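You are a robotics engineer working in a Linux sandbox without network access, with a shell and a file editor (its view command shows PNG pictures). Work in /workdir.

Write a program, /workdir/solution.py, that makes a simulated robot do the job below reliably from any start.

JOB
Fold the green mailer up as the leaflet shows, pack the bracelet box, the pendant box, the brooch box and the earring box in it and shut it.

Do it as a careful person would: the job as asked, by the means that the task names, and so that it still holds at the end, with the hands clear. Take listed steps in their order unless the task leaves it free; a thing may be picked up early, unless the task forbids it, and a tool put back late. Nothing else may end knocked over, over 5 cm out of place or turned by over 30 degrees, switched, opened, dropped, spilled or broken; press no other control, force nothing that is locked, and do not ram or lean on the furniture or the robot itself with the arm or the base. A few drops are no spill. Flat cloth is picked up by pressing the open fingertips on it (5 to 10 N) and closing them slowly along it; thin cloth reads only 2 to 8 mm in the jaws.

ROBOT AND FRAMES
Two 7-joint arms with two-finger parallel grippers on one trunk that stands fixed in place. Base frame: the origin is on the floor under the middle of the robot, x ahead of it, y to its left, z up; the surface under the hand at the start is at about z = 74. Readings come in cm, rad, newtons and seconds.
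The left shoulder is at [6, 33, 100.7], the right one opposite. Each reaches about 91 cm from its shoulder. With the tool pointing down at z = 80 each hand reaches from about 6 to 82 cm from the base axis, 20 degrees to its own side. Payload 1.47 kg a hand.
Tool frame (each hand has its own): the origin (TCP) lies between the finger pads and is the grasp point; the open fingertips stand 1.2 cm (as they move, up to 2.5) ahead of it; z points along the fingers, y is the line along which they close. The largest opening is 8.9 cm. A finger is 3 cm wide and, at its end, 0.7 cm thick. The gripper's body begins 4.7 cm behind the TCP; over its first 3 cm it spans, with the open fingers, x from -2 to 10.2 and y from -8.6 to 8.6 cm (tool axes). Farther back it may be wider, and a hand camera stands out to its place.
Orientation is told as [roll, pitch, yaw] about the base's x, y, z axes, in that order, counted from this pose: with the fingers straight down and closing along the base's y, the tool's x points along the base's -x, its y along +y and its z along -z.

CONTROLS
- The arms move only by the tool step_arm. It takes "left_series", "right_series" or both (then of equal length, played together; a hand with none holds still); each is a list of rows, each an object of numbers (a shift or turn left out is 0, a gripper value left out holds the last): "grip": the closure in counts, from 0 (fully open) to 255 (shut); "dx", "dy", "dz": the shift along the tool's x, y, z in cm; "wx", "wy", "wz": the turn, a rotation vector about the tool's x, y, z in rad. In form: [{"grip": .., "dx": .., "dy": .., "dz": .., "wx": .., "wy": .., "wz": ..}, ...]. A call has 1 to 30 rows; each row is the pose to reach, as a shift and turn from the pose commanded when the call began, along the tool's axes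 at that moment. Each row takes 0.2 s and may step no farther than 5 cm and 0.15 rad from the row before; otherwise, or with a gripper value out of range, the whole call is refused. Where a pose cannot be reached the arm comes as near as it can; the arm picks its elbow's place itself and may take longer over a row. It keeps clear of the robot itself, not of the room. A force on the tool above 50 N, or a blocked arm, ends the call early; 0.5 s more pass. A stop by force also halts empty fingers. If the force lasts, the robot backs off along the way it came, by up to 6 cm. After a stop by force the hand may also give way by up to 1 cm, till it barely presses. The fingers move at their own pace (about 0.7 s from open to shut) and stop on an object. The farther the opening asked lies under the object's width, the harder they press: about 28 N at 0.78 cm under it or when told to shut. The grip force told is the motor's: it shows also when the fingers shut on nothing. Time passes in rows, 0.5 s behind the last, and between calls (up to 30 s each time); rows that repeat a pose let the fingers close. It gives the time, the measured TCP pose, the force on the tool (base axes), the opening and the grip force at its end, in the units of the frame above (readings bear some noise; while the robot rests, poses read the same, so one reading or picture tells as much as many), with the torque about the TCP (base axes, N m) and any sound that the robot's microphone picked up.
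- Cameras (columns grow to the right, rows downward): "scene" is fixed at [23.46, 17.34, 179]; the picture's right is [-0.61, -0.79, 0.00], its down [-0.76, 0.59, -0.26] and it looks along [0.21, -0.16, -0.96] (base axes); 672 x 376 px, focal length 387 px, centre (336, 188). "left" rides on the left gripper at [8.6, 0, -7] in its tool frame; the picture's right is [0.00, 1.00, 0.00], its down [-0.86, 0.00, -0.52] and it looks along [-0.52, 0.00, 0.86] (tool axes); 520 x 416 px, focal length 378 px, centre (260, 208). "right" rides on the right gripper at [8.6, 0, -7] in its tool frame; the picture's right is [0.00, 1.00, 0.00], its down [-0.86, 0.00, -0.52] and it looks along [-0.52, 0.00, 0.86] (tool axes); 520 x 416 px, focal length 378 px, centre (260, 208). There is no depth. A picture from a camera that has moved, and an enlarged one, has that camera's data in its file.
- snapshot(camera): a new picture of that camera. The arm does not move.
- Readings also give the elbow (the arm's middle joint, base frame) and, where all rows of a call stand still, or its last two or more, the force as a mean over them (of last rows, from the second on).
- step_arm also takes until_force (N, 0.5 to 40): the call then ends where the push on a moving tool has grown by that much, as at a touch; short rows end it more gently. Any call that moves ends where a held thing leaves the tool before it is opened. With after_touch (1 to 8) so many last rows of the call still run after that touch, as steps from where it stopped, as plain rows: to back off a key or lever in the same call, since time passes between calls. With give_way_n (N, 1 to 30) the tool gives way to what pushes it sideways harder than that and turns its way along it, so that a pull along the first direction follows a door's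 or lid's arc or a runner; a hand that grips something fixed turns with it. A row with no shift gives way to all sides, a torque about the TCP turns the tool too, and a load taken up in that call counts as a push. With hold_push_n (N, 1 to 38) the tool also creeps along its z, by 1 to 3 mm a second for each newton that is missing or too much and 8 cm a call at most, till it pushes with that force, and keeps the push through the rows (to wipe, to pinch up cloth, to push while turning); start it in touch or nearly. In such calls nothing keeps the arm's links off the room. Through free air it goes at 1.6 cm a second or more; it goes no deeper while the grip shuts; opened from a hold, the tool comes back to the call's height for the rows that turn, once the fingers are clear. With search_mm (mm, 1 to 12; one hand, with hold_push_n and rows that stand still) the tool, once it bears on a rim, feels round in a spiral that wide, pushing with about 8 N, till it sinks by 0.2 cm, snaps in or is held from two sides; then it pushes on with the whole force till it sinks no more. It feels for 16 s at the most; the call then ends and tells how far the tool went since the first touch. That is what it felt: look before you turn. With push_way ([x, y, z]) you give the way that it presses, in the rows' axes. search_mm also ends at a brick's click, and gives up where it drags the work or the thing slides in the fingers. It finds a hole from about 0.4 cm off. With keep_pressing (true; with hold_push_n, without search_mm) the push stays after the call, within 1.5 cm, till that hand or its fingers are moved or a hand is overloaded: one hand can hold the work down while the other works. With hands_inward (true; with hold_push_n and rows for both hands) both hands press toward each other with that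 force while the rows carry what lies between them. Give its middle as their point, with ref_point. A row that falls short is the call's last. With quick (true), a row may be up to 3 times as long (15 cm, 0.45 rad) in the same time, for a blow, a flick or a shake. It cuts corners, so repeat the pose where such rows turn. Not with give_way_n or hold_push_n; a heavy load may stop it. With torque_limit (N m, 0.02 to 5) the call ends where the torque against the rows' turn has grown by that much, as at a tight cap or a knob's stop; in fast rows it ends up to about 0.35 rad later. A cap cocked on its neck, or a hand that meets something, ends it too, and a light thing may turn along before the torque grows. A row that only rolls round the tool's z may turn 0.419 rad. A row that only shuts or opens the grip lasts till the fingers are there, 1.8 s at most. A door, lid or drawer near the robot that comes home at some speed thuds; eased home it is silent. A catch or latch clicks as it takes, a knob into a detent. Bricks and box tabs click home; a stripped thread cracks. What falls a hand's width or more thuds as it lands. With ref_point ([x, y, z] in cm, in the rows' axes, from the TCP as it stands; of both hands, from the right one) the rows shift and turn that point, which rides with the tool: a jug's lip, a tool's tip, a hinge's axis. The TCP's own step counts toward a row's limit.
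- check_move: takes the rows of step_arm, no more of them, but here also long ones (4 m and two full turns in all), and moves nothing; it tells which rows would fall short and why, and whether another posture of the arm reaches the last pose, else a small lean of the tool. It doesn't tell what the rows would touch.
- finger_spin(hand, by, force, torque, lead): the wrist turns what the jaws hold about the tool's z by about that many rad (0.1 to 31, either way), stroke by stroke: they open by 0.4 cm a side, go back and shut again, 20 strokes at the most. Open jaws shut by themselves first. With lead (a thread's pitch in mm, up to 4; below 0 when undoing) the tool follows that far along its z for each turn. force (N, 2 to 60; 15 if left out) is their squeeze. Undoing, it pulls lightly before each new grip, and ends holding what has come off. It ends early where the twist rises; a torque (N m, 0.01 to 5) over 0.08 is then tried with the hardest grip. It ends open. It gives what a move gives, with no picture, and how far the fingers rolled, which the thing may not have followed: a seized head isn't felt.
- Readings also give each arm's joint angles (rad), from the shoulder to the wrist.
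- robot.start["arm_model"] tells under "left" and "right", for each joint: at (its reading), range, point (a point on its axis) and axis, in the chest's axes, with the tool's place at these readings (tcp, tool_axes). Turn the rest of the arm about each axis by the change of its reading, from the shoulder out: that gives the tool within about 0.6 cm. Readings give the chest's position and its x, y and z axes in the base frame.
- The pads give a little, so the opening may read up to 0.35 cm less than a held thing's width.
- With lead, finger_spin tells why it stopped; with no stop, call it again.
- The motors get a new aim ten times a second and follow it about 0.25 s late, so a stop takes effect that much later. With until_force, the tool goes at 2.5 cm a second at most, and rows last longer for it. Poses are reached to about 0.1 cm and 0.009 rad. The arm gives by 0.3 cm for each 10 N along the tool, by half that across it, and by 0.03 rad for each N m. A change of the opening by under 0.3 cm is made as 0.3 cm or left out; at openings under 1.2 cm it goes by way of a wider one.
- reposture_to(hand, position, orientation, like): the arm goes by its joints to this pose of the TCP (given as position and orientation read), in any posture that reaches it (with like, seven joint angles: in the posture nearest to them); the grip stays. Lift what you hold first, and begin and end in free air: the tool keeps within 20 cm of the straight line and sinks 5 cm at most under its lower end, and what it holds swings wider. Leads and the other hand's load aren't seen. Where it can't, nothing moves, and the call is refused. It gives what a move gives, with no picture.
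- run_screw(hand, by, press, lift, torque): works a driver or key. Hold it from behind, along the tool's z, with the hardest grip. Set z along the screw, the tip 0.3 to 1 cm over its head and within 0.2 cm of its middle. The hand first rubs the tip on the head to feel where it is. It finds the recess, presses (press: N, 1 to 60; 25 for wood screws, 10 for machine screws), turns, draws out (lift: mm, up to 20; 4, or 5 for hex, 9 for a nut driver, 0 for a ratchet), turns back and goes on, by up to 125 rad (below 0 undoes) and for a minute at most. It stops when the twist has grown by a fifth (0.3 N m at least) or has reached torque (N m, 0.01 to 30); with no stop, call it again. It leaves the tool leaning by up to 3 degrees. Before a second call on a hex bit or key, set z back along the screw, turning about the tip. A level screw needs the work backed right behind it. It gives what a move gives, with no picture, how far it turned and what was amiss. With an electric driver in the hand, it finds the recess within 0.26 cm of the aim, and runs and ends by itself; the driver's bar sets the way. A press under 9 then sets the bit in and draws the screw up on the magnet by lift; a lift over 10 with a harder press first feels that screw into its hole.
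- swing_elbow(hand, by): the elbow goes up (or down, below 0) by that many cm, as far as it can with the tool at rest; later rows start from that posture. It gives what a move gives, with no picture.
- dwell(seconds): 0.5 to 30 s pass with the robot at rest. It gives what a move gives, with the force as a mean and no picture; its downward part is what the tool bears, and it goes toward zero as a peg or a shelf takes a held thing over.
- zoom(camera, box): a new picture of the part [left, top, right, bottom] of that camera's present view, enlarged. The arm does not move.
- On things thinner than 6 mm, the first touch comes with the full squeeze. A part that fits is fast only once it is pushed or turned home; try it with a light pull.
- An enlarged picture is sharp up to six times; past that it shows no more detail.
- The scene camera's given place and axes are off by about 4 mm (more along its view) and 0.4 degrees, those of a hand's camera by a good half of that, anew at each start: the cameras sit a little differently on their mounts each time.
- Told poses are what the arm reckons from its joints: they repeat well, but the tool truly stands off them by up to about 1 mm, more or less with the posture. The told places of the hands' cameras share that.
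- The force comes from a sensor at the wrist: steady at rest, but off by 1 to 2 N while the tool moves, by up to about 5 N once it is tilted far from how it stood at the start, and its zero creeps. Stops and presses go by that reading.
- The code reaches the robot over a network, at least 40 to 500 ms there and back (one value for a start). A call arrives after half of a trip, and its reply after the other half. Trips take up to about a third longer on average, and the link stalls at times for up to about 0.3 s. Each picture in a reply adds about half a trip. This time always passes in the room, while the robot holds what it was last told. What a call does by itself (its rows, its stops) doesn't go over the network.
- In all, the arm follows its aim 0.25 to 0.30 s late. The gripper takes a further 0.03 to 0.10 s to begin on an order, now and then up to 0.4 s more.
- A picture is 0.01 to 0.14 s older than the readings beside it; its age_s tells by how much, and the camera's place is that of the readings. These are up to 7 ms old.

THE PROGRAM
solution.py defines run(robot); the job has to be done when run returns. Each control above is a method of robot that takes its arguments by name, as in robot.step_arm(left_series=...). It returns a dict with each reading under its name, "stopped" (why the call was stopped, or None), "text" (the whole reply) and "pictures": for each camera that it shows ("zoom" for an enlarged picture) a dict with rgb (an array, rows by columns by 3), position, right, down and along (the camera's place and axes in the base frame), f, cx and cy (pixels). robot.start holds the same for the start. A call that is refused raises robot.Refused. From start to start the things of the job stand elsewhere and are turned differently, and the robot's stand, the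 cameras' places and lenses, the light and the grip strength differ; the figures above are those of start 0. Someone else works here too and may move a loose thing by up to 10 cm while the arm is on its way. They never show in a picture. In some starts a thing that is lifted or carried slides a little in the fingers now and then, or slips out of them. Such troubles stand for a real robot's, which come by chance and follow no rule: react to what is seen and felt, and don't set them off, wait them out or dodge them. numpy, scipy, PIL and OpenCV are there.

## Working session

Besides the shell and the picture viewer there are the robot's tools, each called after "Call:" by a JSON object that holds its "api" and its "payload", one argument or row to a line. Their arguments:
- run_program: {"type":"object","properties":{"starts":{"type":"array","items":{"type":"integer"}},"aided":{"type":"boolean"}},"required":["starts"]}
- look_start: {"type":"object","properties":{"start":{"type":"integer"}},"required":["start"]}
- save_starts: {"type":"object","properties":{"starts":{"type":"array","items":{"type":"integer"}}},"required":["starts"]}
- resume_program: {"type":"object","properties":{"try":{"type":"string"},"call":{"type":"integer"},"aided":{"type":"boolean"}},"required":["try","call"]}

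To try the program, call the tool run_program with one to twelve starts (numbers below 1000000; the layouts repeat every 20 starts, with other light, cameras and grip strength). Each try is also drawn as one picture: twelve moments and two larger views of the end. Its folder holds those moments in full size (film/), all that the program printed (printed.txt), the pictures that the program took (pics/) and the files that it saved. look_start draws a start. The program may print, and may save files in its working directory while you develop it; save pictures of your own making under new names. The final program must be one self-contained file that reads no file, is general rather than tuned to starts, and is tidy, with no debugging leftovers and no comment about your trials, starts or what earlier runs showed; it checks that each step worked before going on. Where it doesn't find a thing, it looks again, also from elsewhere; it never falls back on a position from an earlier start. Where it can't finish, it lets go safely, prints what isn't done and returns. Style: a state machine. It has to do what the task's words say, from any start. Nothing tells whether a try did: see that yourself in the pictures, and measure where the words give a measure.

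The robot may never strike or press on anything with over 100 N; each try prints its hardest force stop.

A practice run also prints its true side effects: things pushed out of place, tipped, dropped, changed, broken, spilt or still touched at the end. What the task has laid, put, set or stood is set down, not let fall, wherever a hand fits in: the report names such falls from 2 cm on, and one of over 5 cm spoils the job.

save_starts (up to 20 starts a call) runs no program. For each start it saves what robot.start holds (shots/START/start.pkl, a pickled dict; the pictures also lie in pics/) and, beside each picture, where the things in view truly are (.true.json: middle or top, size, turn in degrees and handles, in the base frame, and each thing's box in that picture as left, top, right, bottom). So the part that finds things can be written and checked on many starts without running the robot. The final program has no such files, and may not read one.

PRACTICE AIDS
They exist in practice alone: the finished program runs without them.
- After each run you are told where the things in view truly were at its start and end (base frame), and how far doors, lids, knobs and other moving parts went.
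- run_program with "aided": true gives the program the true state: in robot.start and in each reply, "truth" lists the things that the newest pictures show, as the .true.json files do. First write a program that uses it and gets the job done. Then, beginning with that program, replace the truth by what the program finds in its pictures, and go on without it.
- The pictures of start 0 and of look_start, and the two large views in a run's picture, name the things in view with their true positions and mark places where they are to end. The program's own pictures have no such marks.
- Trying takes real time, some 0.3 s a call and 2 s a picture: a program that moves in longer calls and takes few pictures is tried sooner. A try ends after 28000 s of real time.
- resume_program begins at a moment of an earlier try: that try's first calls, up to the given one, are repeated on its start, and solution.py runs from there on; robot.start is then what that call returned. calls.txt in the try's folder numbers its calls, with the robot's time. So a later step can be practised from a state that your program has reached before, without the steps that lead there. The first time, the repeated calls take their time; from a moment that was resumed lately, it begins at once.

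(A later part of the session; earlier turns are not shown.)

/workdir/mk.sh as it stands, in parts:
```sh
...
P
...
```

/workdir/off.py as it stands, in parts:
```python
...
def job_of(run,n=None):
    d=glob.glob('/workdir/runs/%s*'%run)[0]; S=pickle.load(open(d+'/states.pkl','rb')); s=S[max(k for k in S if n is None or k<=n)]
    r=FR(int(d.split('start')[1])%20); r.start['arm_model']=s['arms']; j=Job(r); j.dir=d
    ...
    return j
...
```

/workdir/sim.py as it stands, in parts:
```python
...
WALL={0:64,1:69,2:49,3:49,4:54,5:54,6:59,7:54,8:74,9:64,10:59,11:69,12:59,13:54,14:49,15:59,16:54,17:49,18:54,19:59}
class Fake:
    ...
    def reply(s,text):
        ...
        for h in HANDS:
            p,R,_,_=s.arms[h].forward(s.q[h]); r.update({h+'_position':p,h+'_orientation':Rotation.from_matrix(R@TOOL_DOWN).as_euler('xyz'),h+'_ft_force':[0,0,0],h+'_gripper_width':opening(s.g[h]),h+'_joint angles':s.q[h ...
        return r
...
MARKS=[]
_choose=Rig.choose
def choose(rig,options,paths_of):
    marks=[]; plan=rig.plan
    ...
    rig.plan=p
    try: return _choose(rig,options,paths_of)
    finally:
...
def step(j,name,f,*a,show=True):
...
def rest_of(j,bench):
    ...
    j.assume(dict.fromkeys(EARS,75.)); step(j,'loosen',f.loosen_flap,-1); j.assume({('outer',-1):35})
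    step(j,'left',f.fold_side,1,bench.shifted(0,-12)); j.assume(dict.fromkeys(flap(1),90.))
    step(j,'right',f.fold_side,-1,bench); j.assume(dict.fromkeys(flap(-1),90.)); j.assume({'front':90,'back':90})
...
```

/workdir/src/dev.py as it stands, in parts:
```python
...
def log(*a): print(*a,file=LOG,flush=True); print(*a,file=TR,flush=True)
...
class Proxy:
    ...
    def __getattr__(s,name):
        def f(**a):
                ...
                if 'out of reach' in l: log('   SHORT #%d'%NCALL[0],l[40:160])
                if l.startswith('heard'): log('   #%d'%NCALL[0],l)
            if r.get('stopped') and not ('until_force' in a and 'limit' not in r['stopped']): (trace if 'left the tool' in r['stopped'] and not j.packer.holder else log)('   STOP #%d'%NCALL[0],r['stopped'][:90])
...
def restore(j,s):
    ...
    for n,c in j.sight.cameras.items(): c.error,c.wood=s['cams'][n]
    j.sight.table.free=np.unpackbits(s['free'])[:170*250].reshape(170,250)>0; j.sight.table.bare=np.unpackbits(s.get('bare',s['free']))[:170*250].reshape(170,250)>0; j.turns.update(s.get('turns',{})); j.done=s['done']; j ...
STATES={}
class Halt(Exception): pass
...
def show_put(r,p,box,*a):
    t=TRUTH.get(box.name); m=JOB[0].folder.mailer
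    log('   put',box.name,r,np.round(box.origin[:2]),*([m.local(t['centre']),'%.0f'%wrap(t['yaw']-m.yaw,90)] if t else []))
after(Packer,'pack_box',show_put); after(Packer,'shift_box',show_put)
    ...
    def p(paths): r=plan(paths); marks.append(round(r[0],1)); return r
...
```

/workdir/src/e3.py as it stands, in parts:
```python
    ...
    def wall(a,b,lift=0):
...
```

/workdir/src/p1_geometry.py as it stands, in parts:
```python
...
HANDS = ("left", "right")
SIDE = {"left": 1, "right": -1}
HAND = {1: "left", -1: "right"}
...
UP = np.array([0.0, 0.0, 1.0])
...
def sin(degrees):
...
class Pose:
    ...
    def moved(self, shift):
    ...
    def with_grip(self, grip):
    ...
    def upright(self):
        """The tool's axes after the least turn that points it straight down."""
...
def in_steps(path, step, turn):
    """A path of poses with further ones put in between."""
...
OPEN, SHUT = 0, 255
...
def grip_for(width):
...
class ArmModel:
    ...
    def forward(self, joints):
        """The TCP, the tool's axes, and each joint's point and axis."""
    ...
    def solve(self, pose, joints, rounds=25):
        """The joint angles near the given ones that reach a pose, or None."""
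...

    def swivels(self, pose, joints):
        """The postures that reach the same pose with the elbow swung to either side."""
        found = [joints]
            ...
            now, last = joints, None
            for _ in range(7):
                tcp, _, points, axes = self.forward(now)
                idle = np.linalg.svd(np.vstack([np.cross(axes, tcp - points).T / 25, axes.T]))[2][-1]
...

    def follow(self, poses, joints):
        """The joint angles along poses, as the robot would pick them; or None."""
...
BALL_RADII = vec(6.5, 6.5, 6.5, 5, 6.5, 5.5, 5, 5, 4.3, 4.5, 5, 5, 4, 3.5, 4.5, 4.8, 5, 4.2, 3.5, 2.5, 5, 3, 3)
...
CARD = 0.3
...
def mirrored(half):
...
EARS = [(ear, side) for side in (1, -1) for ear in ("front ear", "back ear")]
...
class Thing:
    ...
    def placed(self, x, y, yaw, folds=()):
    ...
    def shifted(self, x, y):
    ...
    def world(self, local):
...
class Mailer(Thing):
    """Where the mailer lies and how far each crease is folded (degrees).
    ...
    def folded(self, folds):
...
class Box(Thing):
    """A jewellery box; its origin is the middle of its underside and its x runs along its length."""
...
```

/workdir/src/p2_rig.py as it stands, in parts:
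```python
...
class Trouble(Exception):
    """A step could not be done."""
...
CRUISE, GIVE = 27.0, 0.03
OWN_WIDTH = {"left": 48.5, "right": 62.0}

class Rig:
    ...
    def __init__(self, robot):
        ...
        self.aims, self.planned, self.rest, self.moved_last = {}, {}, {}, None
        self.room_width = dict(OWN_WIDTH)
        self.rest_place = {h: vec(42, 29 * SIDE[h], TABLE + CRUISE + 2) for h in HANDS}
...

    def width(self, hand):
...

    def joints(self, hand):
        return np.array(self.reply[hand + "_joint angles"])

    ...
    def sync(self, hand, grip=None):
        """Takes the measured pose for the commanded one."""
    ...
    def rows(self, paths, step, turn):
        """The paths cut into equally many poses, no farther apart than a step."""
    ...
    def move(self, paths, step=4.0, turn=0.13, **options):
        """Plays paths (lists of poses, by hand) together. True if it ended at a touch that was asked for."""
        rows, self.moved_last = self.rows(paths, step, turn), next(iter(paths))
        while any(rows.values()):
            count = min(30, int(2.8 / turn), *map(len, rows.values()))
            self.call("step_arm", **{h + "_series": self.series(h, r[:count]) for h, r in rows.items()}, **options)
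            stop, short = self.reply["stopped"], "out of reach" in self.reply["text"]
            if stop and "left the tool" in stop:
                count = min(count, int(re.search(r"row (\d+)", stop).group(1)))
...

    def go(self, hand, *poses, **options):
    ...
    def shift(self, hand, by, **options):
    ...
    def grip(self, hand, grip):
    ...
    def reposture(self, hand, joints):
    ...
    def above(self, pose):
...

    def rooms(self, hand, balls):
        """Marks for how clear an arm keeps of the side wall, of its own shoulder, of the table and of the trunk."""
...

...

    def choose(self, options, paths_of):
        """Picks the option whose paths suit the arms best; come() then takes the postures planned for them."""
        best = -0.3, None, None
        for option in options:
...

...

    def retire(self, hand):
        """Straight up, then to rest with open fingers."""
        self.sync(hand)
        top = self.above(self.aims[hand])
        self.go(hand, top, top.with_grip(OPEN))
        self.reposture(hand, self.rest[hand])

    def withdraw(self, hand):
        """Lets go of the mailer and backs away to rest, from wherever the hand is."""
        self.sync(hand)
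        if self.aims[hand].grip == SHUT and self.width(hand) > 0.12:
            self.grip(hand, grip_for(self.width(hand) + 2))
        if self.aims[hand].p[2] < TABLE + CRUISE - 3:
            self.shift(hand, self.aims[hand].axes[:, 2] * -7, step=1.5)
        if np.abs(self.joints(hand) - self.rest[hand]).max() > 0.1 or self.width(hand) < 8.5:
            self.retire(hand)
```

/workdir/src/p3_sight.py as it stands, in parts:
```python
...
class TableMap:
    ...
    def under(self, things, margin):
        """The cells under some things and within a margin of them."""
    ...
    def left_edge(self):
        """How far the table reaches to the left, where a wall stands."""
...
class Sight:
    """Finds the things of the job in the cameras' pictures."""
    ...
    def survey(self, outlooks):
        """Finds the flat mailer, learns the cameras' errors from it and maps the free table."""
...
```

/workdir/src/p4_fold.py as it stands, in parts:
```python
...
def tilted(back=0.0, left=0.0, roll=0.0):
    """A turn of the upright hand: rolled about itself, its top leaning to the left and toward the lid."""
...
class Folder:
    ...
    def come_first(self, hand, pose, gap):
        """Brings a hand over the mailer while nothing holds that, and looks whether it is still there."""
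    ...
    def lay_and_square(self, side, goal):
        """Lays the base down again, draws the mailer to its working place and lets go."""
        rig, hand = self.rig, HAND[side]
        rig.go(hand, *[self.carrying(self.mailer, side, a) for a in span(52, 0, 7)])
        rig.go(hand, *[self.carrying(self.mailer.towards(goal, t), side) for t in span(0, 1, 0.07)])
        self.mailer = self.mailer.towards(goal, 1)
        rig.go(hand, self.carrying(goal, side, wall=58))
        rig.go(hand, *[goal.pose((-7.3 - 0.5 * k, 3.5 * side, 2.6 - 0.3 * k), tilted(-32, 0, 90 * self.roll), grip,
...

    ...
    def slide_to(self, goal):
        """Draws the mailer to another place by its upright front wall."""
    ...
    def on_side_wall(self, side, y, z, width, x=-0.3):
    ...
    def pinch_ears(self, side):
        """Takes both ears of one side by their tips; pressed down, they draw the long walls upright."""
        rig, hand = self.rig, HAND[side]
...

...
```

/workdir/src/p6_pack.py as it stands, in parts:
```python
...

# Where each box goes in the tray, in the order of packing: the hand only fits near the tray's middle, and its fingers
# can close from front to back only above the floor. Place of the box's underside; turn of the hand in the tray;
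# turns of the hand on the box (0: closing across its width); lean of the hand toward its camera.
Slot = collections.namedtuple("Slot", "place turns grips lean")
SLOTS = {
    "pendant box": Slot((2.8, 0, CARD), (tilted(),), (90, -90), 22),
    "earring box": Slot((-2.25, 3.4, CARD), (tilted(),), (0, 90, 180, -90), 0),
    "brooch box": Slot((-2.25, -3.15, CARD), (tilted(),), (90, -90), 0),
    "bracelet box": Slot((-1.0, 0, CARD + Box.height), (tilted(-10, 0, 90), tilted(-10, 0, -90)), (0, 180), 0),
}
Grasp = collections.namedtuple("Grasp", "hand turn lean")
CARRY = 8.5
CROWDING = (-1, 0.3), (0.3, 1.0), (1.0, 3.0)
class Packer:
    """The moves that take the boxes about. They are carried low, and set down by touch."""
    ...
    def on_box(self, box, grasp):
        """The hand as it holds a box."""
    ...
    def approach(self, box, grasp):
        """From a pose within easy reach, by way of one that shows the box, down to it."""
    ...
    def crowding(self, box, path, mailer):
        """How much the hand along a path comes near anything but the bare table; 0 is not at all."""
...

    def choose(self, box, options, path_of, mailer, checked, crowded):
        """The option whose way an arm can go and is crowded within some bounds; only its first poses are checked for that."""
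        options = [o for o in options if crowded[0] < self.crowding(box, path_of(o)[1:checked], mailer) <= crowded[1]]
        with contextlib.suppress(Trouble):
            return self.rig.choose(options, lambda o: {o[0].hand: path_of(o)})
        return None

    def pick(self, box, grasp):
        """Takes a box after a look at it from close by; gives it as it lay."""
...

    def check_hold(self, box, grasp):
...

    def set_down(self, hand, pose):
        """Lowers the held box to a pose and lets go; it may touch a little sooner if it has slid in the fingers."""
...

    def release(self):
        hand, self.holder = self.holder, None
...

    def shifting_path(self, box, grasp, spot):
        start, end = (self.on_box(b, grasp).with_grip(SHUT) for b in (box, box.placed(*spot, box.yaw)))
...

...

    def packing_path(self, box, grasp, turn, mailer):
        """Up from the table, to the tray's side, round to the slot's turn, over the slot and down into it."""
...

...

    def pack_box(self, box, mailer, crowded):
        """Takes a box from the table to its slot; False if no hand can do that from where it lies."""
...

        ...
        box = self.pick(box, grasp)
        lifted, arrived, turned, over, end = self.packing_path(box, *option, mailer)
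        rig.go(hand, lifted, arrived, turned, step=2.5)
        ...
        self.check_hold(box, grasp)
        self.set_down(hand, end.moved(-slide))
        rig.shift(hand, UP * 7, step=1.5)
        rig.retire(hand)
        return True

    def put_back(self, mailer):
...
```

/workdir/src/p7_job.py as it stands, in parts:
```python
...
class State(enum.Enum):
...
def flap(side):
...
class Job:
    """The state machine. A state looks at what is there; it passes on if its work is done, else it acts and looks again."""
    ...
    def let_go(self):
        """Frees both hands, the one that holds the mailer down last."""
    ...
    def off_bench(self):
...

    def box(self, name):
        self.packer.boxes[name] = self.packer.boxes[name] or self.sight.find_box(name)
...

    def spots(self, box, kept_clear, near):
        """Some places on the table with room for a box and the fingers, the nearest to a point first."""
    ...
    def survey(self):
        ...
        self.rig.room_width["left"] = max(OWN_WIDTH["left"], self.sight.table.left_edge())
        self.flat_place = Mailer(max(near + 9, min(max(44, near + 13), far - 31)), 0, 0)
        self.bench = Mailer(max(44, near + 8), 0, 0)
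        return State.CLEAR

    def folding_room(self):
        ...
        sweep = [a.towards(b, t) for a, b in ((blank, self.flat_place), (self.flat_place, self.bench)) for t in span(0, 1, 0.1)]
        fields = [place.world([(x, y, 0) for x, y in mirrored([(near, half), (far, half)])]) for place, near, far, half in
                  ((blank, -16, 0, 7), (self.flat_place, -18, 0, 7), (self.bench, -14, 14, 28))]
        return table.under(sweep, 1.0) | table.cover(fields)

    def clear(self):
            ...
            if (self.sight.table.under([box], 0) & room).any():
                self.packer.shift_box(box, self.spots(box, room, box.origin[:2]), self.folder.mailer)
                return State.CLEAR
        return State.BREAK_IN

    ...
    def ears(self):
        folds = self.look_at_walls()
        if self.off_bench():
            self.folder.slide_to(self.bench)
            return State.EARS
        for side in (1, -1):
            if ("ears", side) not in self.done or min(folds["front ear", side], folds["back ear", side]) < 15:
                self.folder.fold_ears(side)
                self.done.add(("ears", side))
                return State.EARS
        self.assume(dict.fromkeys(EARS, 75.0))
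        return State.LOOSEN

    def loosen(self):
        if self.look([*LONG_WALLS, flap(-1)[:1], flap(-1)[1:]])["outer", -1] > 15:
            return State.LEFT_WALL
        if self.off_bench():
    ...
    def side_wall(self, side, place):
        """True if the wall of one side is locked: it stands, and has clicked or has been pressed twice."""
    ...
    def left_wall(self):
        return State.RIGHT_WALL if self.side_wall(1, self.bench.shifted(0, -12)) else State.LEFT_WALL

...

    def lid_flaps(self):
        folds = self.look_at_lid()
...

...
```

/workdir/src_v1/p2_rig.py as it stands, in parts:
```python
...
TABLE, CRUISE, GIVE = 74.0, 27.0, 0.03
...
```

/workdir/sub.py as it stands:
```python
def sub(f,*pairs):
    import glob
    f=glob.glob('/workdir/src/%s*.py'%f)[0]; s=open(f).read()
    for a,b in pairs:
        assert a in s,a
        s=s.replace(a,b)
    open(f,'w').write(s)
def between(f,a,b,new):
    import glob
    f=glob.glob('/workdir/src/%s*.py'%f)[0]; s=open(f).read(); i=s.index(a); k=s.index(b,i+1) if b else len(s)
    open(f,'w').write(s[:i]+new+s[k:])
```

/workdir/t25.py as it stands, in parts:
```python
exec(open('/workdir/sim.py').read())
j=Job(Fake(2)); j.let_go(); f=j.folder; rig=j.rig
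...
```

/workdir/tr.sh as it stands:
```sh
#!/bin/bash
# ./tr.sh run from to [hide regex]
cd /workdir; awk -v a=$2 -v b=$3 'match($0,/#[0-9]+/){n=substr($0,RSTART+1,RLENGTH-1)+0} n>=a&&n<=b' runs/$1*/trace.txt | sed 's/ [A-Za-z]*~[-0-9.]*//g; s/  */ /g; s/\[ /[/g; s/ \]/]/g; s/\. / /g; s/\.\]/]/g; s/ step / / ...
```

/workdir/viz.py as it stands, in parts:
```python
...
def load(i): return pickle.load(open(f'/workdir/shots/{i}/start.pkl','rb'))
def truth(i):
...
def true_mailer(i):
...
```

```bash
cd /workdir && cat > ed.py <<'E'
from sub import *
sub('p1',('''    def swivels(self, pose, joints):
        """The postures that reach the same pose with the elbow swung to either side."""''','''    def swivels(self, pose, joints, steps=7):
        """The postures that reach the same pose with the elbow swung to either side."""'''),
('''            for _ in range(7):
                tcp, _, points, axes = self.forward(now)''','''            for _ in range(steps):
                tcp, _, points, axes = self.forward(now)'''))
sub('p4',('''        rig, hand = self.rig, HAND[side]
        self.come_first(hand, self.on_side_wall(side, 9.6, 7.5, 3.6, 0), 1)
        rig.go(hand, *[self.on_side_wall(side, y, 1.55, w, 0.25)''','''        rig, hand = self.rig, HAND[side]
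        lean = 89.7 - np.dot(sorted(self.mailer.folds[wall] for wall in ("front", "back")), (0.3, 0.7))
        z = 0.5 + 5.0 * sin(np.clip(lean, 1, 15))
        self.come_first(hand, self.on_side_wall(side, 9.6, 7.5, 3.6, 0), 1)
        rig.go(hand, *[self.on_side_wall(side, y, z, w, 0.25)'''),
('''"""Takes both ears of one side by their tips; pressed down, they draw the long walls upright."""''',
 '''"""Takes both ears of one side by their tips, so high that taking them to the floor draws the long walls upright."""'''))
sub('p2',('''        rows, self.moved_last = self.rows(paths, step, turn), next(iter(paths))
''','''        rows, self.moved_last = self.rows(paths, step, turn), next(iter(paths))
        for hand, poses in rows.items():
            postures = self.arms[hand].follow(poses, self.joints(hand))
            if postures is not None and not self.within_room(hand, postures, 0.0):
                raise Trouble("an arm would come too near the wall")
'''),
('''    def rooms(self, hand, balls):''','''    def within_room(self, hand, postures, margin):
        balls = np.array([self.arms[hand].balls(joints) for joints in postures])
        return (balls[..., 1] * SIDE[hand] + BALL_RADII).max() < self.room_width[hand] - margin

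    def can_leave(self, hand, pose):
        """Whether an arm can go straight to a pose, and from there to rest."""
        postures = self.arms[hand].follow(in_steps([self.aims[hand], pose], 4, 1), self.joints(hand))
        return postures is not None and self.within_room(hand, [*postures[1:], *np.linspace(postures[-1], self.rest[hand], 9)], 0.8)

    def rooms(self, hand, balls):'''),
('''    def choose(self, options, paths_of):''','''    def choose(self, options, paths_of, least=-0.3):'''),
('''        best = -0.3, None, None''','''        best = least, None, None'''),
('OWN_WIDTH = {"left": 48.5, "right": 62.0}','OWN_WIDTH = {"left": 48.5, "right": 64.0}'))
between('p2','    def retire(self',None,'''    def retire(self, hand):
        """Straight up, then to rest with open fingers. Where the elbow would swing out too far, it is drawn in bit by bit."""
        self.sync(hand)
        arm, top = self.arms[hand], self.above(self.aims[hand])
        for pose in in_steps([self.aims[hand], top], 3, 1)[1:] + [top] * 3:
            if self.can_leave(hand, top):
                self.go(hand, top, top.with_grip(OPEN))
                break
            joints = arm.solve(pose, self.joints(hand))
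            if joints is not None:
                self.reposture(hand, max(arm.swivels(pose, joints, 1), key=lambda j: min(self.rooms(hand, arm.balls(j)[None]))))
        else:
            self.grip(hand, OPEN)
        self.reposture(hand, self.rest[hand])

    def withdraw(self, hand):
        """Lets go of the mailer and backs away to rest, from wherever the hand is."""
        self.sync(hand)
        if self.aims[hand].grip == SHUT and self.width(hand) > 0.12:
            self.grip(hand, grip_for(self.width(hand) + 2))
        pose = self.aims[hand]
        if pose.p[2] < TABLE + CRUISE - 3:
            backs = (pose.moved(pose.axes[:, 2] * -length) for length in (7, 5, 3, 1))
            self.go(hand, next((back for back in backs if self.can_leave(hand, back)), pose), step=1.5)
        if np.abs(self.joints(hand) - self.rest[hand]).max() > 0.1 or self.width(hand) < 8.5:
            self.retire(hand)
''')
E
python3 ed.py; sed -n '/def move/,/while any/p' src/p2_rig.py
```

```text
    def move(self, paths, step=4.0, turn=0.13, **options):
        """Plays paths (lists of poses, by hand) together. True if it ended at a touch that was asked for."""
        rows, self.moved_last = self.rows(paths, step, turn), next(iter(paths))
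        for hand, poses in rows.items():
            postures = self.arms[hand].follow(poses, self.joints(hand))
            if postures is not None and not self.within_room(hand, postures, 0.0):
                raise Trouble("an arm would come too near the wall")
        while any(rows.values()):
```

```bash
cd /workdir && cat > ed.py <<'E'
from sub import *
between('p2','    def within_room(self','    def rooms(self','''    def within_room(self, hand, postures, margin):
        """Whether some postures keep an arm off the side wall, or at least bring it no nearer."""
        balls = np.array([self.arms[hand].balls(joints) for joints in (self.joints(hand), *postures)])
        out = (balls[..., 1] * SIDE[hand] + BALL_RADII).max(1)
        return out.max() < max(self.room_width[hand] - margin, out[0] + 0.2)

    def can_go(self, hand, pose, then_rest=False):
        postures = self.arms[hand].follow(in_steps([self.aims[hand], pose], 4, 1), self.joints(hand))
        if postures is not None and then_rest:
            postures = [*postures, *np.linspace(postures[-1], self.rest[hand], 9)]
        return postures is not None and self.within_room(hand, postures, 0.8)

''')
sub('p2',('self.can_leave(hand, top)','self.can_go(hand, top, then_rest=True)'),('self.can_leave(hand, back)','self.can_go(hand, back)'),
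('OWN_WIDTH = {"left": 48.5, "right": 64.0}','OWN_WIDTH = {"left": 48.5, "right": 64.0}  # how far out the arms go without need'),
('self.room_width = dict(OWN_WIDTH)','self.room_width = {"left": OWN_WIDTH["left"], "right": math.inf}'))
sub('p7',('''        self.flat_place = Mailer(max(near + 9, min(max(44, near + 13), far - 31)), 0, 0)
        self.bench = Mailer(max(44, near + 8), 0, 0)
''','''        y = min(0.0, self.rig.room_width["left"] - 52)
        self.flat_place = Mailer(max(near + 9, min(max(44, near + 13), far - 31)), y, 0)
        self.bench = Mailer(max(44, near + 8), y, 0)
'''),
('''        fields = [place.world([(x, y, 0) for x, y in mirrored([(near, half), (far, half)])]) for place, near, far, half in
                  ((blank, -16, 0, 7), (self.flat_place, -18, 0, 7), (self.bench, -14, 14, 28))]''',
'''        fields = [place.world([(x, y, 0) for x, y in mirrored([(near, half), (far, half)])]) for place, near, far, half in
                  ((blank, -16, 0, 7), (self.flat_place, -18, 0, 7), (self.bench, -14, 14, 28), (self.aside(), -8, 8, 16))]'''),
('''    def box(self, name):''','''    def aside(self):
        """Where the left arm has room to roll the left wall down."""
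        y = np.clip(self.rig.room_width["left"] - 70, -17, -13)
        return Mailer(max(50, self.bench.origin[0]), y, 0)

    def box(self, name):'''),
('self.side_wall(1, self.bench.shifted(0, -12))','self.side_wall(1, self.aside())'))
E
python3 ed.py
python3 - <<'E'
import re
s=open('/workdir/sim.py').read()
s=s.replace("def choose(rig,options,paths_of):","def choose(rig,options,paths_of,*a):").replace("_choose(rig,options,paths_of)","_choose(rig,options,paths_of,*a)").replace("bench.shifted(0,-12)","j.aside()")
open('/workdir/sim.py','w').write(s)
s=open('/workdir/src/dev.py').read()
s=s.replace("def choose(rig,options,paths_of):","def choose(rig,options,paths_of,*a):").replace("_choose(rig,options,paths_of)","_choose(rig,options,paths_of,*a)")
s=s.replace("                if l.startswith('heard')","                if 'leant' in l: log('   LEANT #%d'%NCALL[0],l[-70:])\n                if l.startswith('heard')")
s=s.replace("j.flat_place,j.bench=map(thing_from,s['places'])","j.flat_place,j.bench=map(thing_from,s['places']); j.rig.room_width['left']=max(48.5,j.sight.table.left_edge())")
open('/workdir/src/dev.py','w').write(s)
E
cat > t24.py <<'E'
exec(open('/workdir/sim.py').read())
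for i in range(20):
    j=Job(Fake(i)); o=(j.rig.arms['left'].balls(j.rig.joints('left'))[:,1]+BALL_RADII).max(); step(j,'letgo',j.let_go,show=False); print(i,WALL[i],round(o,1),j.robot.out[0],j.robot.n,end=' | ')
print()
for i,x,y in ((2,44,-3.5),(2,42,-1.3),(4,44,0),(0,50,0)):
    j=Job(Fake(i)); j.let_go(); j.rig.room_width['left']=WALL[i]-.5
    print('bench',WALL[i],x,y)
    j.bench=b=Mailer(x,y,0); rest_of(j,b)
E
python3 t24.py
```

```text
0 64 52.1 52.1 4 | 1 69 48.5 48.5 4 | 2 49 43.8 45.8 4 | 3 49 43.7 45.6 4 | 4 54 42.0 45.3 4 | 5 54 46.5 46.7 5 | 6 59 48.3 48.3 4 | 7 54 42.8 45.5 4 | 8 74 48.2 48.2 5 | 9 64 49.4 49.4 4 | 10 59 49.9 49.9 4 | 11 69 50.5 50.5 4 | 12 59 47.7 47.7 6 | 13 54 47.3 47.3 5 | 14 49 46.1 46.9 4 | 15 59 48.9 48.9 5 | 16 54 42.7 45.4 5 | 17 49 45.8 46.8 4 | 18 54 48.3 48.3 4 | 19 59 50.7 50.7 4 | 
bench 49 44 -3.5
   ears1        out 46.4 8 fold_ears marks 1.0@0 1s
   ears-1       out 45.2 8 come marks 1.1@0 1s
   loosen       out 45.2 8 come marks 0.8@0 1s
   left         out 45.2 8 come lim 0.06 r 7 retire marks 1.2@0 0.9@0 1s
   right        out 45.2 8 come marks 1.1@0 0.7@0 1s
   tuck         out 45.2 8 come marks 1.1@0 1s
   wing-1       out 45.2 8 come marks 1.1@0 1s
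   wing1        out 45.9 8 retire marks 1.1@0 1s
   lid          out 45.2 8 come marks 1.1@0 0s
bench 49 42 -1.3
   ears1        out 46.2 8 come marks 0.7@0 1s
   ears-1       out 45.2 8 come marks 0.8@0 1s
   loosen       out 45.2 8 come marks 1.0@0 1s
   left         out 45.2 8 come lim 0.06 r 7 retire marks 1.2@0 0.9@0 1s
   right        out 45.2 8 come lim 0.06 r 7 fold_side marks 1.1@0 0.8@0 1s
   tuck         out 45.2 8 come marks 1.1@0 1s
   wing-1       out 45.2 8 come marks 1.0@0 1s
   wing1        out 46.8 16 fold_wing marks 1.0@0 1s
   lid          out 45.2 8 come marks 1.1@0 1s
bench 54 44 0
   ears1        out 46.0 8 retire marks 1.0@0 1s
   ears-1       out 45.2 8 retire marks 1.1@0 1s
   loosen       out 45.2 8 retire marks 1.0@0 1s
   left         out 45.2 8 retire lim 0.06 r 7 retire marks 1.2@0 0.9@0 1s
   right        out 45.2 8 retire marks 1.1@0 0.7@0 1s
   tuck         out 45.2 8 retire marks 1.1@0 0s
   wing-1       out 45.2 8 retire marks 1.1@0 0s
   wing1        out 48.1 16 fold_wing marks 1.0@0 0s
   lid          out 45.2 8 retire marks 1.1@0 0s
bench 64 50 0
   ears1        out 45.8 8 come marks 1.0@0 1s
   ears-1       out 45.2 8 retire marks 1.1@0 0s
   loosen       out 45.2 8 retire marks 1.1@0 0s
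   left         out 47.4 8 come lim 0.06 l 7 come marks 1.2@0 0.5@0 1s
   right        out 45.2 8 retire marks 1.1@0 0.9@0 0s
   tuck         out 45.2 8 retire marks 1.1@0 0s
   wing-1       out 45.2 8 retire marks 1.1@0 0s
   wing1        out 48.1 16 fold_wing marks 1.0@0 0s
   lid          out 45.5 8 retire marks 1.1@0 0s
```

```bash
cd /workdir && ./tr.sh 075_start5 272 312 'fr|ba|li|tu|[LR][a-z]*' | cut -c1-130; python3 - <<'E'
import re
for t in open('/workdir/runs/075_start5/texts.txt').read().split('\n# '):
    if re.match(r'(30[3-6]|32[5-7]) step',t): print(t[:4],re.findall(r'left_(?:ft_force|torque): \[.*\]',t))
E
```

```text
PACK #272 t595
 seen [43.9 -0 -0.3] L0.93 err [0 -0 -0.3] li 0(-1)
 truth
 marks 1.2
 #273 repo r 0 [15.82 -23.75 25.89] F [0 -0.3 0.1] w8.88 | [-0.03 0.04 0.1] 0
 #274 r 6 [15.77 -23.72 14.05] F [-0 0.1 0.6] w8.88 | [-0.03 0.04 0.1] 0
 #275 r 2 [15.79 -23.76 9.02] F [-0.2 -0.1 0.2] w8.88 | [-0.03 0.04 0.1] 0
 box pendant box 1 [62.5 -25.6 57.3] err [-0 -0 0.3]
 #277 r 4 [17.56 -24.8 3.92] F [-0.1 -0.2 0.4] w8.59 | [-0.03 0.04 0.1] 0
 #278 r 5 [18.4 -25.32 1.51] F [0.1 -0.2 0.2] w8.57 until=7 | [-0.03 0.04 0.1] 0
 #279 r 1 [18.6 -25.47 0.85] F [-0.1 -0.5 0.5] w6.05 | [-0.03 0.04 0.1] 0
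 #280 r 18 [-1.33 -24.08 9.4] F [0.1 -0.4 0.1] w6.05 | [-0.03 0.04 0.1] 0
 MOVED #280 pendant box [62.5, -25.6, 74.9] [42.6, -24.1, 83.4]
 inhand -0.7671121609767929 0.9927954092542125
 slide [0.77 0 0]
 #284 r 10 [1.91 0.03 9.42] F [0.3 0.1 0.5] w6.05 | [-0.03 0.04 0.1] 0
 MOVED #284 pendant box [42.6, -24.0, 83.4] [45.9, 0.0, 83.4]
 #285 r 18 [1.97 -0.08 1.15] F [-0.1 -0 1] w6.05 until=6 | [0.07 0.14 0.1] 0
 MOVED #285 pendant box [45.9, 0.0, 83.4] [46.0, -0.1, 75.2]
 #286 r 1 [1.79 -0.06 1.3] F [0 -0.1 0.3] w6.65 | [0.07 0.14 0.1] 0
 #287 r 5 [1.88 -0.07 8.3] F [0.1 -0.2 0.5] w6.65 | [0.07 0.14 0.1] 0
 #288 r 6 [1.59 -0 25.88] F [-0.1 -0.3 0.3] w8.83 | [0.07 0.14 0.1] 0
 #289 repo r 0 [-1.76 -29 27.76] F [-0.2 -0.3 0.5] w8.83 | [0.07 0.14 0.1] 0
 put pendant box True [62 -26] [2.07 -0.05 1.1] 0
PACK #289 t634
 seen [44 -0 -0.3] L0.93 err [-0 -0.1 -0.3] li 0(-1)
 truth
 in True
PACK #292 t634
 seen [44 -0 -0.3] L0.93 err [-0 -0.1 -0.3] li 0(-1)
 truth
 marks 0.7 0.7 -3.7 -2.1
 #293 repo l 0 [16.79 21.66 25.79] F [0.2 0.1 0.2] w8.88 | [0.02 0.13 0.1] 0
 #294 l 6 [16.72 21.7 14.74] F [0.5 0.1 0.3] w8.88 | [0.02 0.13 0.1] 0
 #295 l 3 [18.59 21.27 9.79] F [0.7 0.6 0.1] w8.88 | [0.02 0.13 0.1] 0
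 box earring box 1 [62.6 21.2 57.1] err [0 -0 0.1]
 #297 l 4 [18.47 21.25 3.41] F [0.5 0.1 0.8] w6.48 | [0.02 0.13 0.1] 0
 #298 l 5 [18.5 21.19 0.97] F [0.7 0.2 0.1] w6.48 until=7 | [0.02 0.13 0.1] 0
 #299 l 1 [18.5 21.25 0.61] F [0.6 0.3 0.2] w4.27 | [0.02 0.13 0.1] 0
 #300 l 21 [-2.05 23.91 9.1] F [0.4 0.7 -0.2] w4.27 | [0.02 0.13 0.1] 0
 MOVED #300 earring box [62.6, 21.2, 74.9] [42.1, 23.9, 83.3]
 inhand 0.08013767472240471 0.9967615561083536
 slide [-0 0 0]
 #304 l 9 [-2.23 3.33 9.11] F [0.4 0.5 -0.1] w4.27 | [0.02 0.13 0.1] 0
 MOVED #304 earring box [42.1, 23.9, 83.3] [41.8, 3.3, 83.3]
 #305 l 18 [-2.22 3.36 2.58] F [-0.4 1 2.1] w4.27 until=6 | [0.02 0.03 0.1] 0
 MOVED #305 earring box [41.8, 3.3, 83.3] [41.8, 3.3, 76.8]
 !! Trouble('the box meets something on its way down') #305
 #306 l 15 [-2.22 23.99 9.2] F [0.2 0.6 0] w4.27 | [0.02 0.03 0.1] 0
 MOVED #306 earring box [41.8, 3.3, 76.8] [41.9, 24.0, 83.5]
 #307 l 19 [-2.21 23.99 0.62] F [-0.3 0.6 2] w4.27 until=6 | [0.02 0.03 0.1] 0
 MOVED #307 earring box [41.9, 24.0, 83.5] [42.0, 24.0, 74.9]
 #308 l 1 [-2.21 23.99 0.69] F [0.2 0.3 -0.1] w4.80 | [0.02 0.03 0.1] 0
 #309 l 5 [-2.29 24 7.67] F [0.3 0.3 0] w4.80 | [0.02 0.03 0.1] 0
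 #310 l 6 [-2.24 23.96 25.8] F [0.2 0.2 0.2] w8.88 | [0.02 0.03 0.1] 0
 #311 repo l 0 [-2.07 29.08 27.78] F [0.4 0.1 0.1] w8.88 | [0.02 0.03 0.1] 0
PACK #311 t682
 seen [44.1 -0.1 -0.4] L0.93 err [0.1 -0.1 -0.4] li 0(-1)
 truth
 in False
 box earring box 3 [41.9 24.1 1.2] err [-0.1 0.1 1.2]
 marks 0.5 0.7 -3.6 -3.6
304  ['left_ft_force: [0.4, 0.5, -0.1]', 'left_torque: [-0.06, 0.05, -0.01]']
305  ['left_ft_force: [-0.4, 1.0, 2.1]', 'left_torque: [-0.04, -0.01, 0.0]']
306  ['left_ft_force: [0.2, 0.6, 0.0]', 'left_torque: [-0.08, 0.02, 0.0]']
326  ['left_ft_force: [0.4, 0.5, 0.5]', 'left_torque: [-0.06, 0.06, 0.0]']
327  ['left_ft_force: [-0.1, 0.4, 1.6]', 'left_torque: [0.0, 0.02, 0.01]']
```

```bash
cd /workdir && cat > ed.py <<'E'
from sub import *
between('p6','# Where each box goes','Grasp = collections','''# Where each box goes in the tray, in the order of packing: the hand only fits near the tray's middle, and its fingers
# can close from front to back only above the floor. Place of the box's underside; turn of the hand in the tray;
# turns of the hand on the box (0: closing across its width); lean of the hand toward its camera; how far the box is
# then shoved toward the back wall.
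Slot = collections.namedtuple("Slot", "place turns grips lean shove")
SLOTS = {
    "pendant box": Slot((1.9, 0, CARD), (tilted(),), (90, -90), 22, 2.1),
    "earring box": Slot((-1.9, 3.4, CARD), (tilted(),), (0, 90, 180, -90), 0, 0),
    "brooch box": Slot((-1.9, -3.15, CARD), (tilted(),), (90, -90), 0, 0),
    "bracelet box": Slot((-1.0, 0, CARD + Box.height), (tilted(-10, 0, 90), tilted(-10, 0, -90)), (0, 180), 0, 0),
}
''')
between('p6','    def choose(self, box','    def pick(self','''    def choose(self, box, options, path_of, mailer, checked, crowded):
        """The option whose way an arm can go and is crowded within some bounds; only its first poses are checked for that."""
        options = [o for o in options if crowded[0] < self.crowding(box, path_of(o)[1:checked], mailer) <= crowded[1]]
        with contextlib.suppress(Trouble):
            return self.rig.choose(options, lambda o: {o[0].hand: path_of(o)}, 0.2 if crowded[1] < 1 else -0.1)
        return None

''')
between('p6','    def set_down(self','    def release(self','''    def lower(self, hand, pose):
        """Lowers the held box to a pose by touch. If it lands on the edge of something, the torque tells which way to dodge."""
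        rig = self.rig
        for _ in range(4):
            free = rig.torque(hand)
            if not rig.go(hand, pose.moved(UP * -0.35), step=0.5, until_force=6) or rig.pose(hand).p[2] < pose.p[2] + 1.2:
                return
            dodge = np.cross(rig.torque(hand) - free, UP)
            dodge *= 0.7 / max(np.linalg.norm(dodge), 0.025)
            rig.go(hand, rig.aims[hand].moved(UP * 0.8), rig.aims[hand].moved(UP * 0.8 + dodge), step=0.5)
            pose = pose.moved(dodge)
        raise Trouble("the box meets something on its way down")

''')
between('p6','    def shifting_path(self','    def packing_path(self','''    def shifting_path(self, box, grasp, place):
        start, end = (self.on_box(b, grasp).with_grip(SHUT) for b in (box, place))
        return [start.moved(UP * 4), end.moved(UP * 4), end.moved(UP * 1.8), end]

    def shift_box(self, box, places, mailer):
        """Lays a box down in the first of some places on the table that a hand can take it to."""
        rig = self.rig

        def path_of(option):
            return self.approach(box, option[0]) + self.shifting_path(box, *option)
        turns = [turn for turn in (0, 180, 90, -90) if self.width(box, Grasp(None, turn, 0)) < 7]
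        hands = sorted(HANDS, key=lambda hand: -SIDE[hand] * box.origin[1])[:1 if abs(box.origin[1]) > 15 else 2]
        for crowded, leans, place in itertools.product(CROWDING, ((0,), (25, -25)), places):
            options = [(Grasp(*grasp), place) for grasp in itertools.product(hands, turns, leans)]
            option = self.choose(box, options, path_of, mailer, None, crowded)
            if option:
                break
        else:
            raise Trouble(f"no hand can shift the {box.name}")
        grasp, hand = option[0], option[0].hand
        path = self.shifting_path(self.pick(box, grasp), *option)
        rig.go(hand, *path[:3], step=2.0)
        self.check_hold(box, grasp)
        self.lower(hand, path[3])
        self.release()
        rig.shift(hand, UP * 6, step=2.0)
        rig.retire(hand)

''')
between('p6','    def pack_box(self','        lifted, arrived','''    def packing_option(self, box, mailer, crowded):
        """A grasp and a turn with which a hand can take a box from where it lies to its slot; or None."""
        slot, hand = SLOTS[box.name], HAND[1 if box.origin[1] > mailer.origin[1] else -1]
        options = [(Grasp(hand, grip, slot.lean), turn) for grip in slot.grips for turn in slot.turns]
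        return self.choose(box, options, lambda o: self.approach(box, o[0]) + self.packing_path(box, *o, mailer),
                           mailer, -2, (-1, crowded))

    def make_handy(self, box, spots, mailer):
        """Lays a box down on one of some spots, turned so that it can be packed from there."""
        places = [box.placed(*spot, box.yaw + turn) for spot in spots for turn in (0, 30, -30, 60, -60, 90, -90)]
        handy = list(itertools.islice((place for place in places if self.packing_option(place, mailer, 0.3)), 6))
        self.shift_box(box, handy + places[::7], mailer)

    def pack_box(self, box, option, mailer):
        rig, grasp, hand = self.rig, option[0], option[0].hand
        box = self.pick(box, grasp)
''')
sub('p6',('''        self.set_down(hand, end.moved(-slide))
        rig.shift(hand, UP * 7, step=1.5)
        rig.retire(hand)
        return True
''','''        self.lower(hand, end.moved(-slide))
        if SLOTS[box.name].shove:
            pose, shove = rig.pose(hand).with_grip(SHUT), mailer.axes[:, 0] * SLOTS[box.name].shove
            rig.go(hand, pose.moved(UP * 0.4), pose.moved(UP * 0.4 + shove), step=0.4)
            self.lower(hand, pose.moved(shove))
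        self.release()
        rig.shift(hand, UP * 7, step=1.5)
        rig.retire(hand)
'''))
sub('p2',('''    def joints(self, hand):''','''    def torque(self, hand):
        return np.array(self.reply[hand + "_torque"])

    def joints(self, hand):'''))
between('p7','''        if self.off_bench():
            self.folder.slide_to(self.bench)
        elif not self.packer.pack_box''','    def lid_flaps','''        if self.off_bench():
            self.folder.slide_to(self.bench)
            return State.PACK
        box = self.box(name)
        option = self.packer.packing_option(box, mailer, 0.3 + 0.7 * self.turns[name])
        if option:
            self.packer.pack_box(box, option, mailer)
        else:
            self.turns[name] += 1
            near = mailer.world((4, math.copysign(22, box.origin[1]), 0))[:2]
            self.packer.make_handy(box, self.spots(box, self.sight.table.under([mailer], 6), near), mailer)
        return State.PACK

''')
E
python3 ed.py
cat > t26.py <<'E'
exec(open('/workdir/sim.py').read())
# random box layouts on real table maps: clear + break-in + pack planning
RUNS={0:'075_start0',1:'075_start1',2:'075_start2',3:'075_start3',4:'075_start4',5:'075_start5',7:'075_start7',8:'075_start8',6:'066_start6',9:'066_start9'}
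for f in glob.glob('runs/0[89]*/states.pkl')+glob.glob('runs/07[6-9]*/states.pkl'):
    if min(pickle.load(open(f,'rb')))<12: RUNS[int(f.split('start')[1].split('/')[0])%20]=f.split('/')[1]
TRUE={}; IN=set(); LAST=[None]
Sight.box_in=lambda s,name,views: TRUE[name]
Sight.in_tray=lambda s,name,m: name in IN
Sight.find_mailer=lambda s,g,*a: g
_sp=Packer.shifting_path
def sp(s,box,grasp,place): LAST[0]=place; return _sp(s,box,grasp,place)
Packer.shifting_path=sp
_sb=Packer.shift_box
def sb(s,box,*a): _sb(s,box,*a); TRUE[box.name]=LAST[0]; EV.append('%s>%.0f,%.0f,%+.0f'%(box.name[:3],*LAST[0].origin[:2],LAST[0].yaw-box.yaw))
Packer.shift_box=sb
_pb=Packer.pack_box
def pb(s,box,*a): _pb(s,box,*a); IN.add(box.name); EV.append(box.name[:3].upper())
Packer.pack_box=pb
def trial(i,seed):
    rng=np.random.default_rng(seed); j0=job_of(RUNS[i]+'/',30); j=Job(Fake(i)); j.let_go(); j.sight.table=t=j0.sight.table; IN.clear(); EV.clear(); TRUE.clear()
    m=true_mailer(i)
    if seed: m=m.placed(*m.origin[:2],rng.uniform(-38,38))
    for n,b in j0.packer.boxes.items():
        b=b or Box(n,(*truth(i)[n]['centre'][:2],TABLE),0)
        for k in range(999 if seed else 0):
            c=b.placed(rng.uniform(25,78),m.origin[1]+rng.uniform(12,40)*(1 if n[:3] in('bra','ear') else -1),rng.uniform(0,180))
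            u=t.under([c],2)
            if not (u&(~t.free|t.under([m,*TRUE.values()],0))).any() and c.origin[1]<WALL[i]-15: b=c; break
        TRUE[n]=b
    desc=' '.join('%s %.0f,%.0f,%.0f'%(n[:3],*b.origin[:2],b.yaw) for n,b in TRUE.items())
    Sight.survey=lambda s,n: (m,dict(TRUE)); j.survey(); t0=time.time(); bad=0
    for k in range(10):
        r=step(j,'clear',j.clear,show=False); bad+=r=='fail'
        if r is State.BREAK_IN or bad>1: break
    bad+=step(j,'break',j.folder.break_back_crease,j.flat_place,show=False)=='fail'; EV.append('B%.1f'%max(MARKS[0]))
    j.folder.mailer=j.bench.folded({**dict.fromkeys([*flap(1),*flap(-1),*EARS,'front','back'],90.)})
    for k in range(20):
        r=step(j,'pack',j.pack,show=False); bad+=r=='fail'
        if r is State.LID_FLAPS or bad>2: break
    if bad or not seed: print(i,seed,'M%.0f'%m.yaw,desc if bad else '','|',*EV,'%.0fs'%(time.time()-t0),flush=True)
EV=[]
if __name__=='__main__':
    for seed in eval(sys.argv[1]):
        for i in (eval(sys.argv[2]) if len(sys.argv)>2 else sorted(RUNS)): trial(i,seed and seed*100+i)
E
sed -i "s#d=glob.glob('/workdir/runs/%s\*'%run)\[0\]#d=glob.glob('/workdir/runs/'+(run[:-1] if run[-1]=='/' else run+'*'))[0]#" off.py
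time python3 t26.py '[0]'
```

```text
Traceback (most recent call last):
  File "/workdir/t26.py", line 44, in <module>
    for i in (eval(sys.argv[2]) if len(sys.argv)>2 else sorted(RUNS)): trial(i,seed and seed*100+i)
                                                                       ~~~~~^^^^^^^^^^^^^^^^^^^^^^^
  File "/workdir/t26.py", line 33, in trial
    r=step(j,'clear',j.clear,show=False); bad+=r=='fail'
  File "<string>", line 64, in step
  File "<string>", line 1415, in clear
  File "/workdir/t26.py", line 14, in sb
    def sb(s,box,*a): _sb(s,box,*a); TRUE[box.name]=LAST[0]; EV.append('%s>%.0f,%.0f,%+.0f'%(box.name[:3],*LAST[0].origin[:2],LAST[0].yaw-box.yaw))
                      ~~~^^^^^^^^^^
  File "<string>", line 1202, in shift_box
  File "<string>", line 1139, in choose
  File "<string>", line 1197, in path_of
  File "/workdir/t26.py", line 11, in sp
    def sp(s,box,grasp,place): LAST[0]=place; return _sp(s,box,grasp,place)
                                                     ~~~^^^^^^^^^^^^^^^^^^^
  File "<string>", line 1189, in shifting_path
  File "<string>", line 1189, in <genexpr>
  File "<string>", line 1114, in on_box
AttributeError: 'numpy.ndarray' object has no attribute 'pose'

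real	0m0.932s
user	0m0.987s
sys	0m0.097s
```

```bash
cd /workdir && cat > ed.py <<'E'
from sub import *
sub('p7',('''                self.packer.shift_box(box, self.spots(box, room, box.origin[:2]), self.folder.mailer)
''','''                places = [box.placed(*spot, box.yaw) for spot in self.spots(box, room, box.origin[:2])]
                self.packer.shift_box(box, places, self.folder.mailer)
'''))
E
python3 ed.py; sed -i "s/h+'_ft_force':\[0,0,0\],/h+'_ft_force':[0,0,0],h+'_torque':[0,0,0],/" sim.py; time python3 t26.py '[0]'
```

```text
0 0 M-36  | pen>62,-27,+0 ear>62,26,+0 B0.4 pen>48,-24,+0 PEN EAR BRO BRA 12s
1 0 M-38  | pen>62,-28,+0 bro>62,-20,+0 B0.4 PEN EAR BRO BRA 6s
2 0 M22  | ear>62,26,+0 B0.5 PEN EAR BRO BRA 4s
3 0 M2  | bra>57,31,+0 bro>46,-37,+0 ear>40,28,+0 B0.9 PEN EAR BRO BRA 4s
4 0 M-8  | bra>64,21,+0 pen>40,-36,+0 ear>42,32,+0 B0.9 pen>48,-24,+0 PEN EAR BRO BRA 11s
5 0 M12  | bra>50,34,+0 pen>62,-26,+0 bro>47,-36,+0 B0.5 PEN EAR BRO BRA 4s
6 0 M-2  | bra>52,34,+0 bro>58,-33,+0 B0.7 PEN ear>48,23,+0 EAR BRO BRA 10s
7 0 M13  | bra>50,34,+0 pen>62,-28,+0 ear>62,24,+0 B0.4 pen>48,-24,+60 PEN EAR BRO BRA 11s
8 0 M-11  | pen>62,-19,+0 bro>54,-36,+0 B0.5 pen>44,-22,+90 PEN EAR bro>48,-23,+0 BRO BRA 12s
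9 0 M34  | bra>62,33,+0 B0.3 PEN EAR BRO BRA 4s
real	1m17.897s
user	1m17.800s
sys	0m0.141s
```

```bash
cd /workdir && sed -i 's/after(Packer,.pack_box.,show_put)/after(Packer,"pack_box",show_put)/' src/dev.py && sed -i "s/log('   put',box.name,r,/log('   put',box.name[:3],/" src/dev.py && ./mk.sh && (OMP_NUM_THREADS=1 nohup python3 t26.py 'range(1,13)' > /tmp/rand1.txt 2>&1 &)
```

```text
(no output)
```

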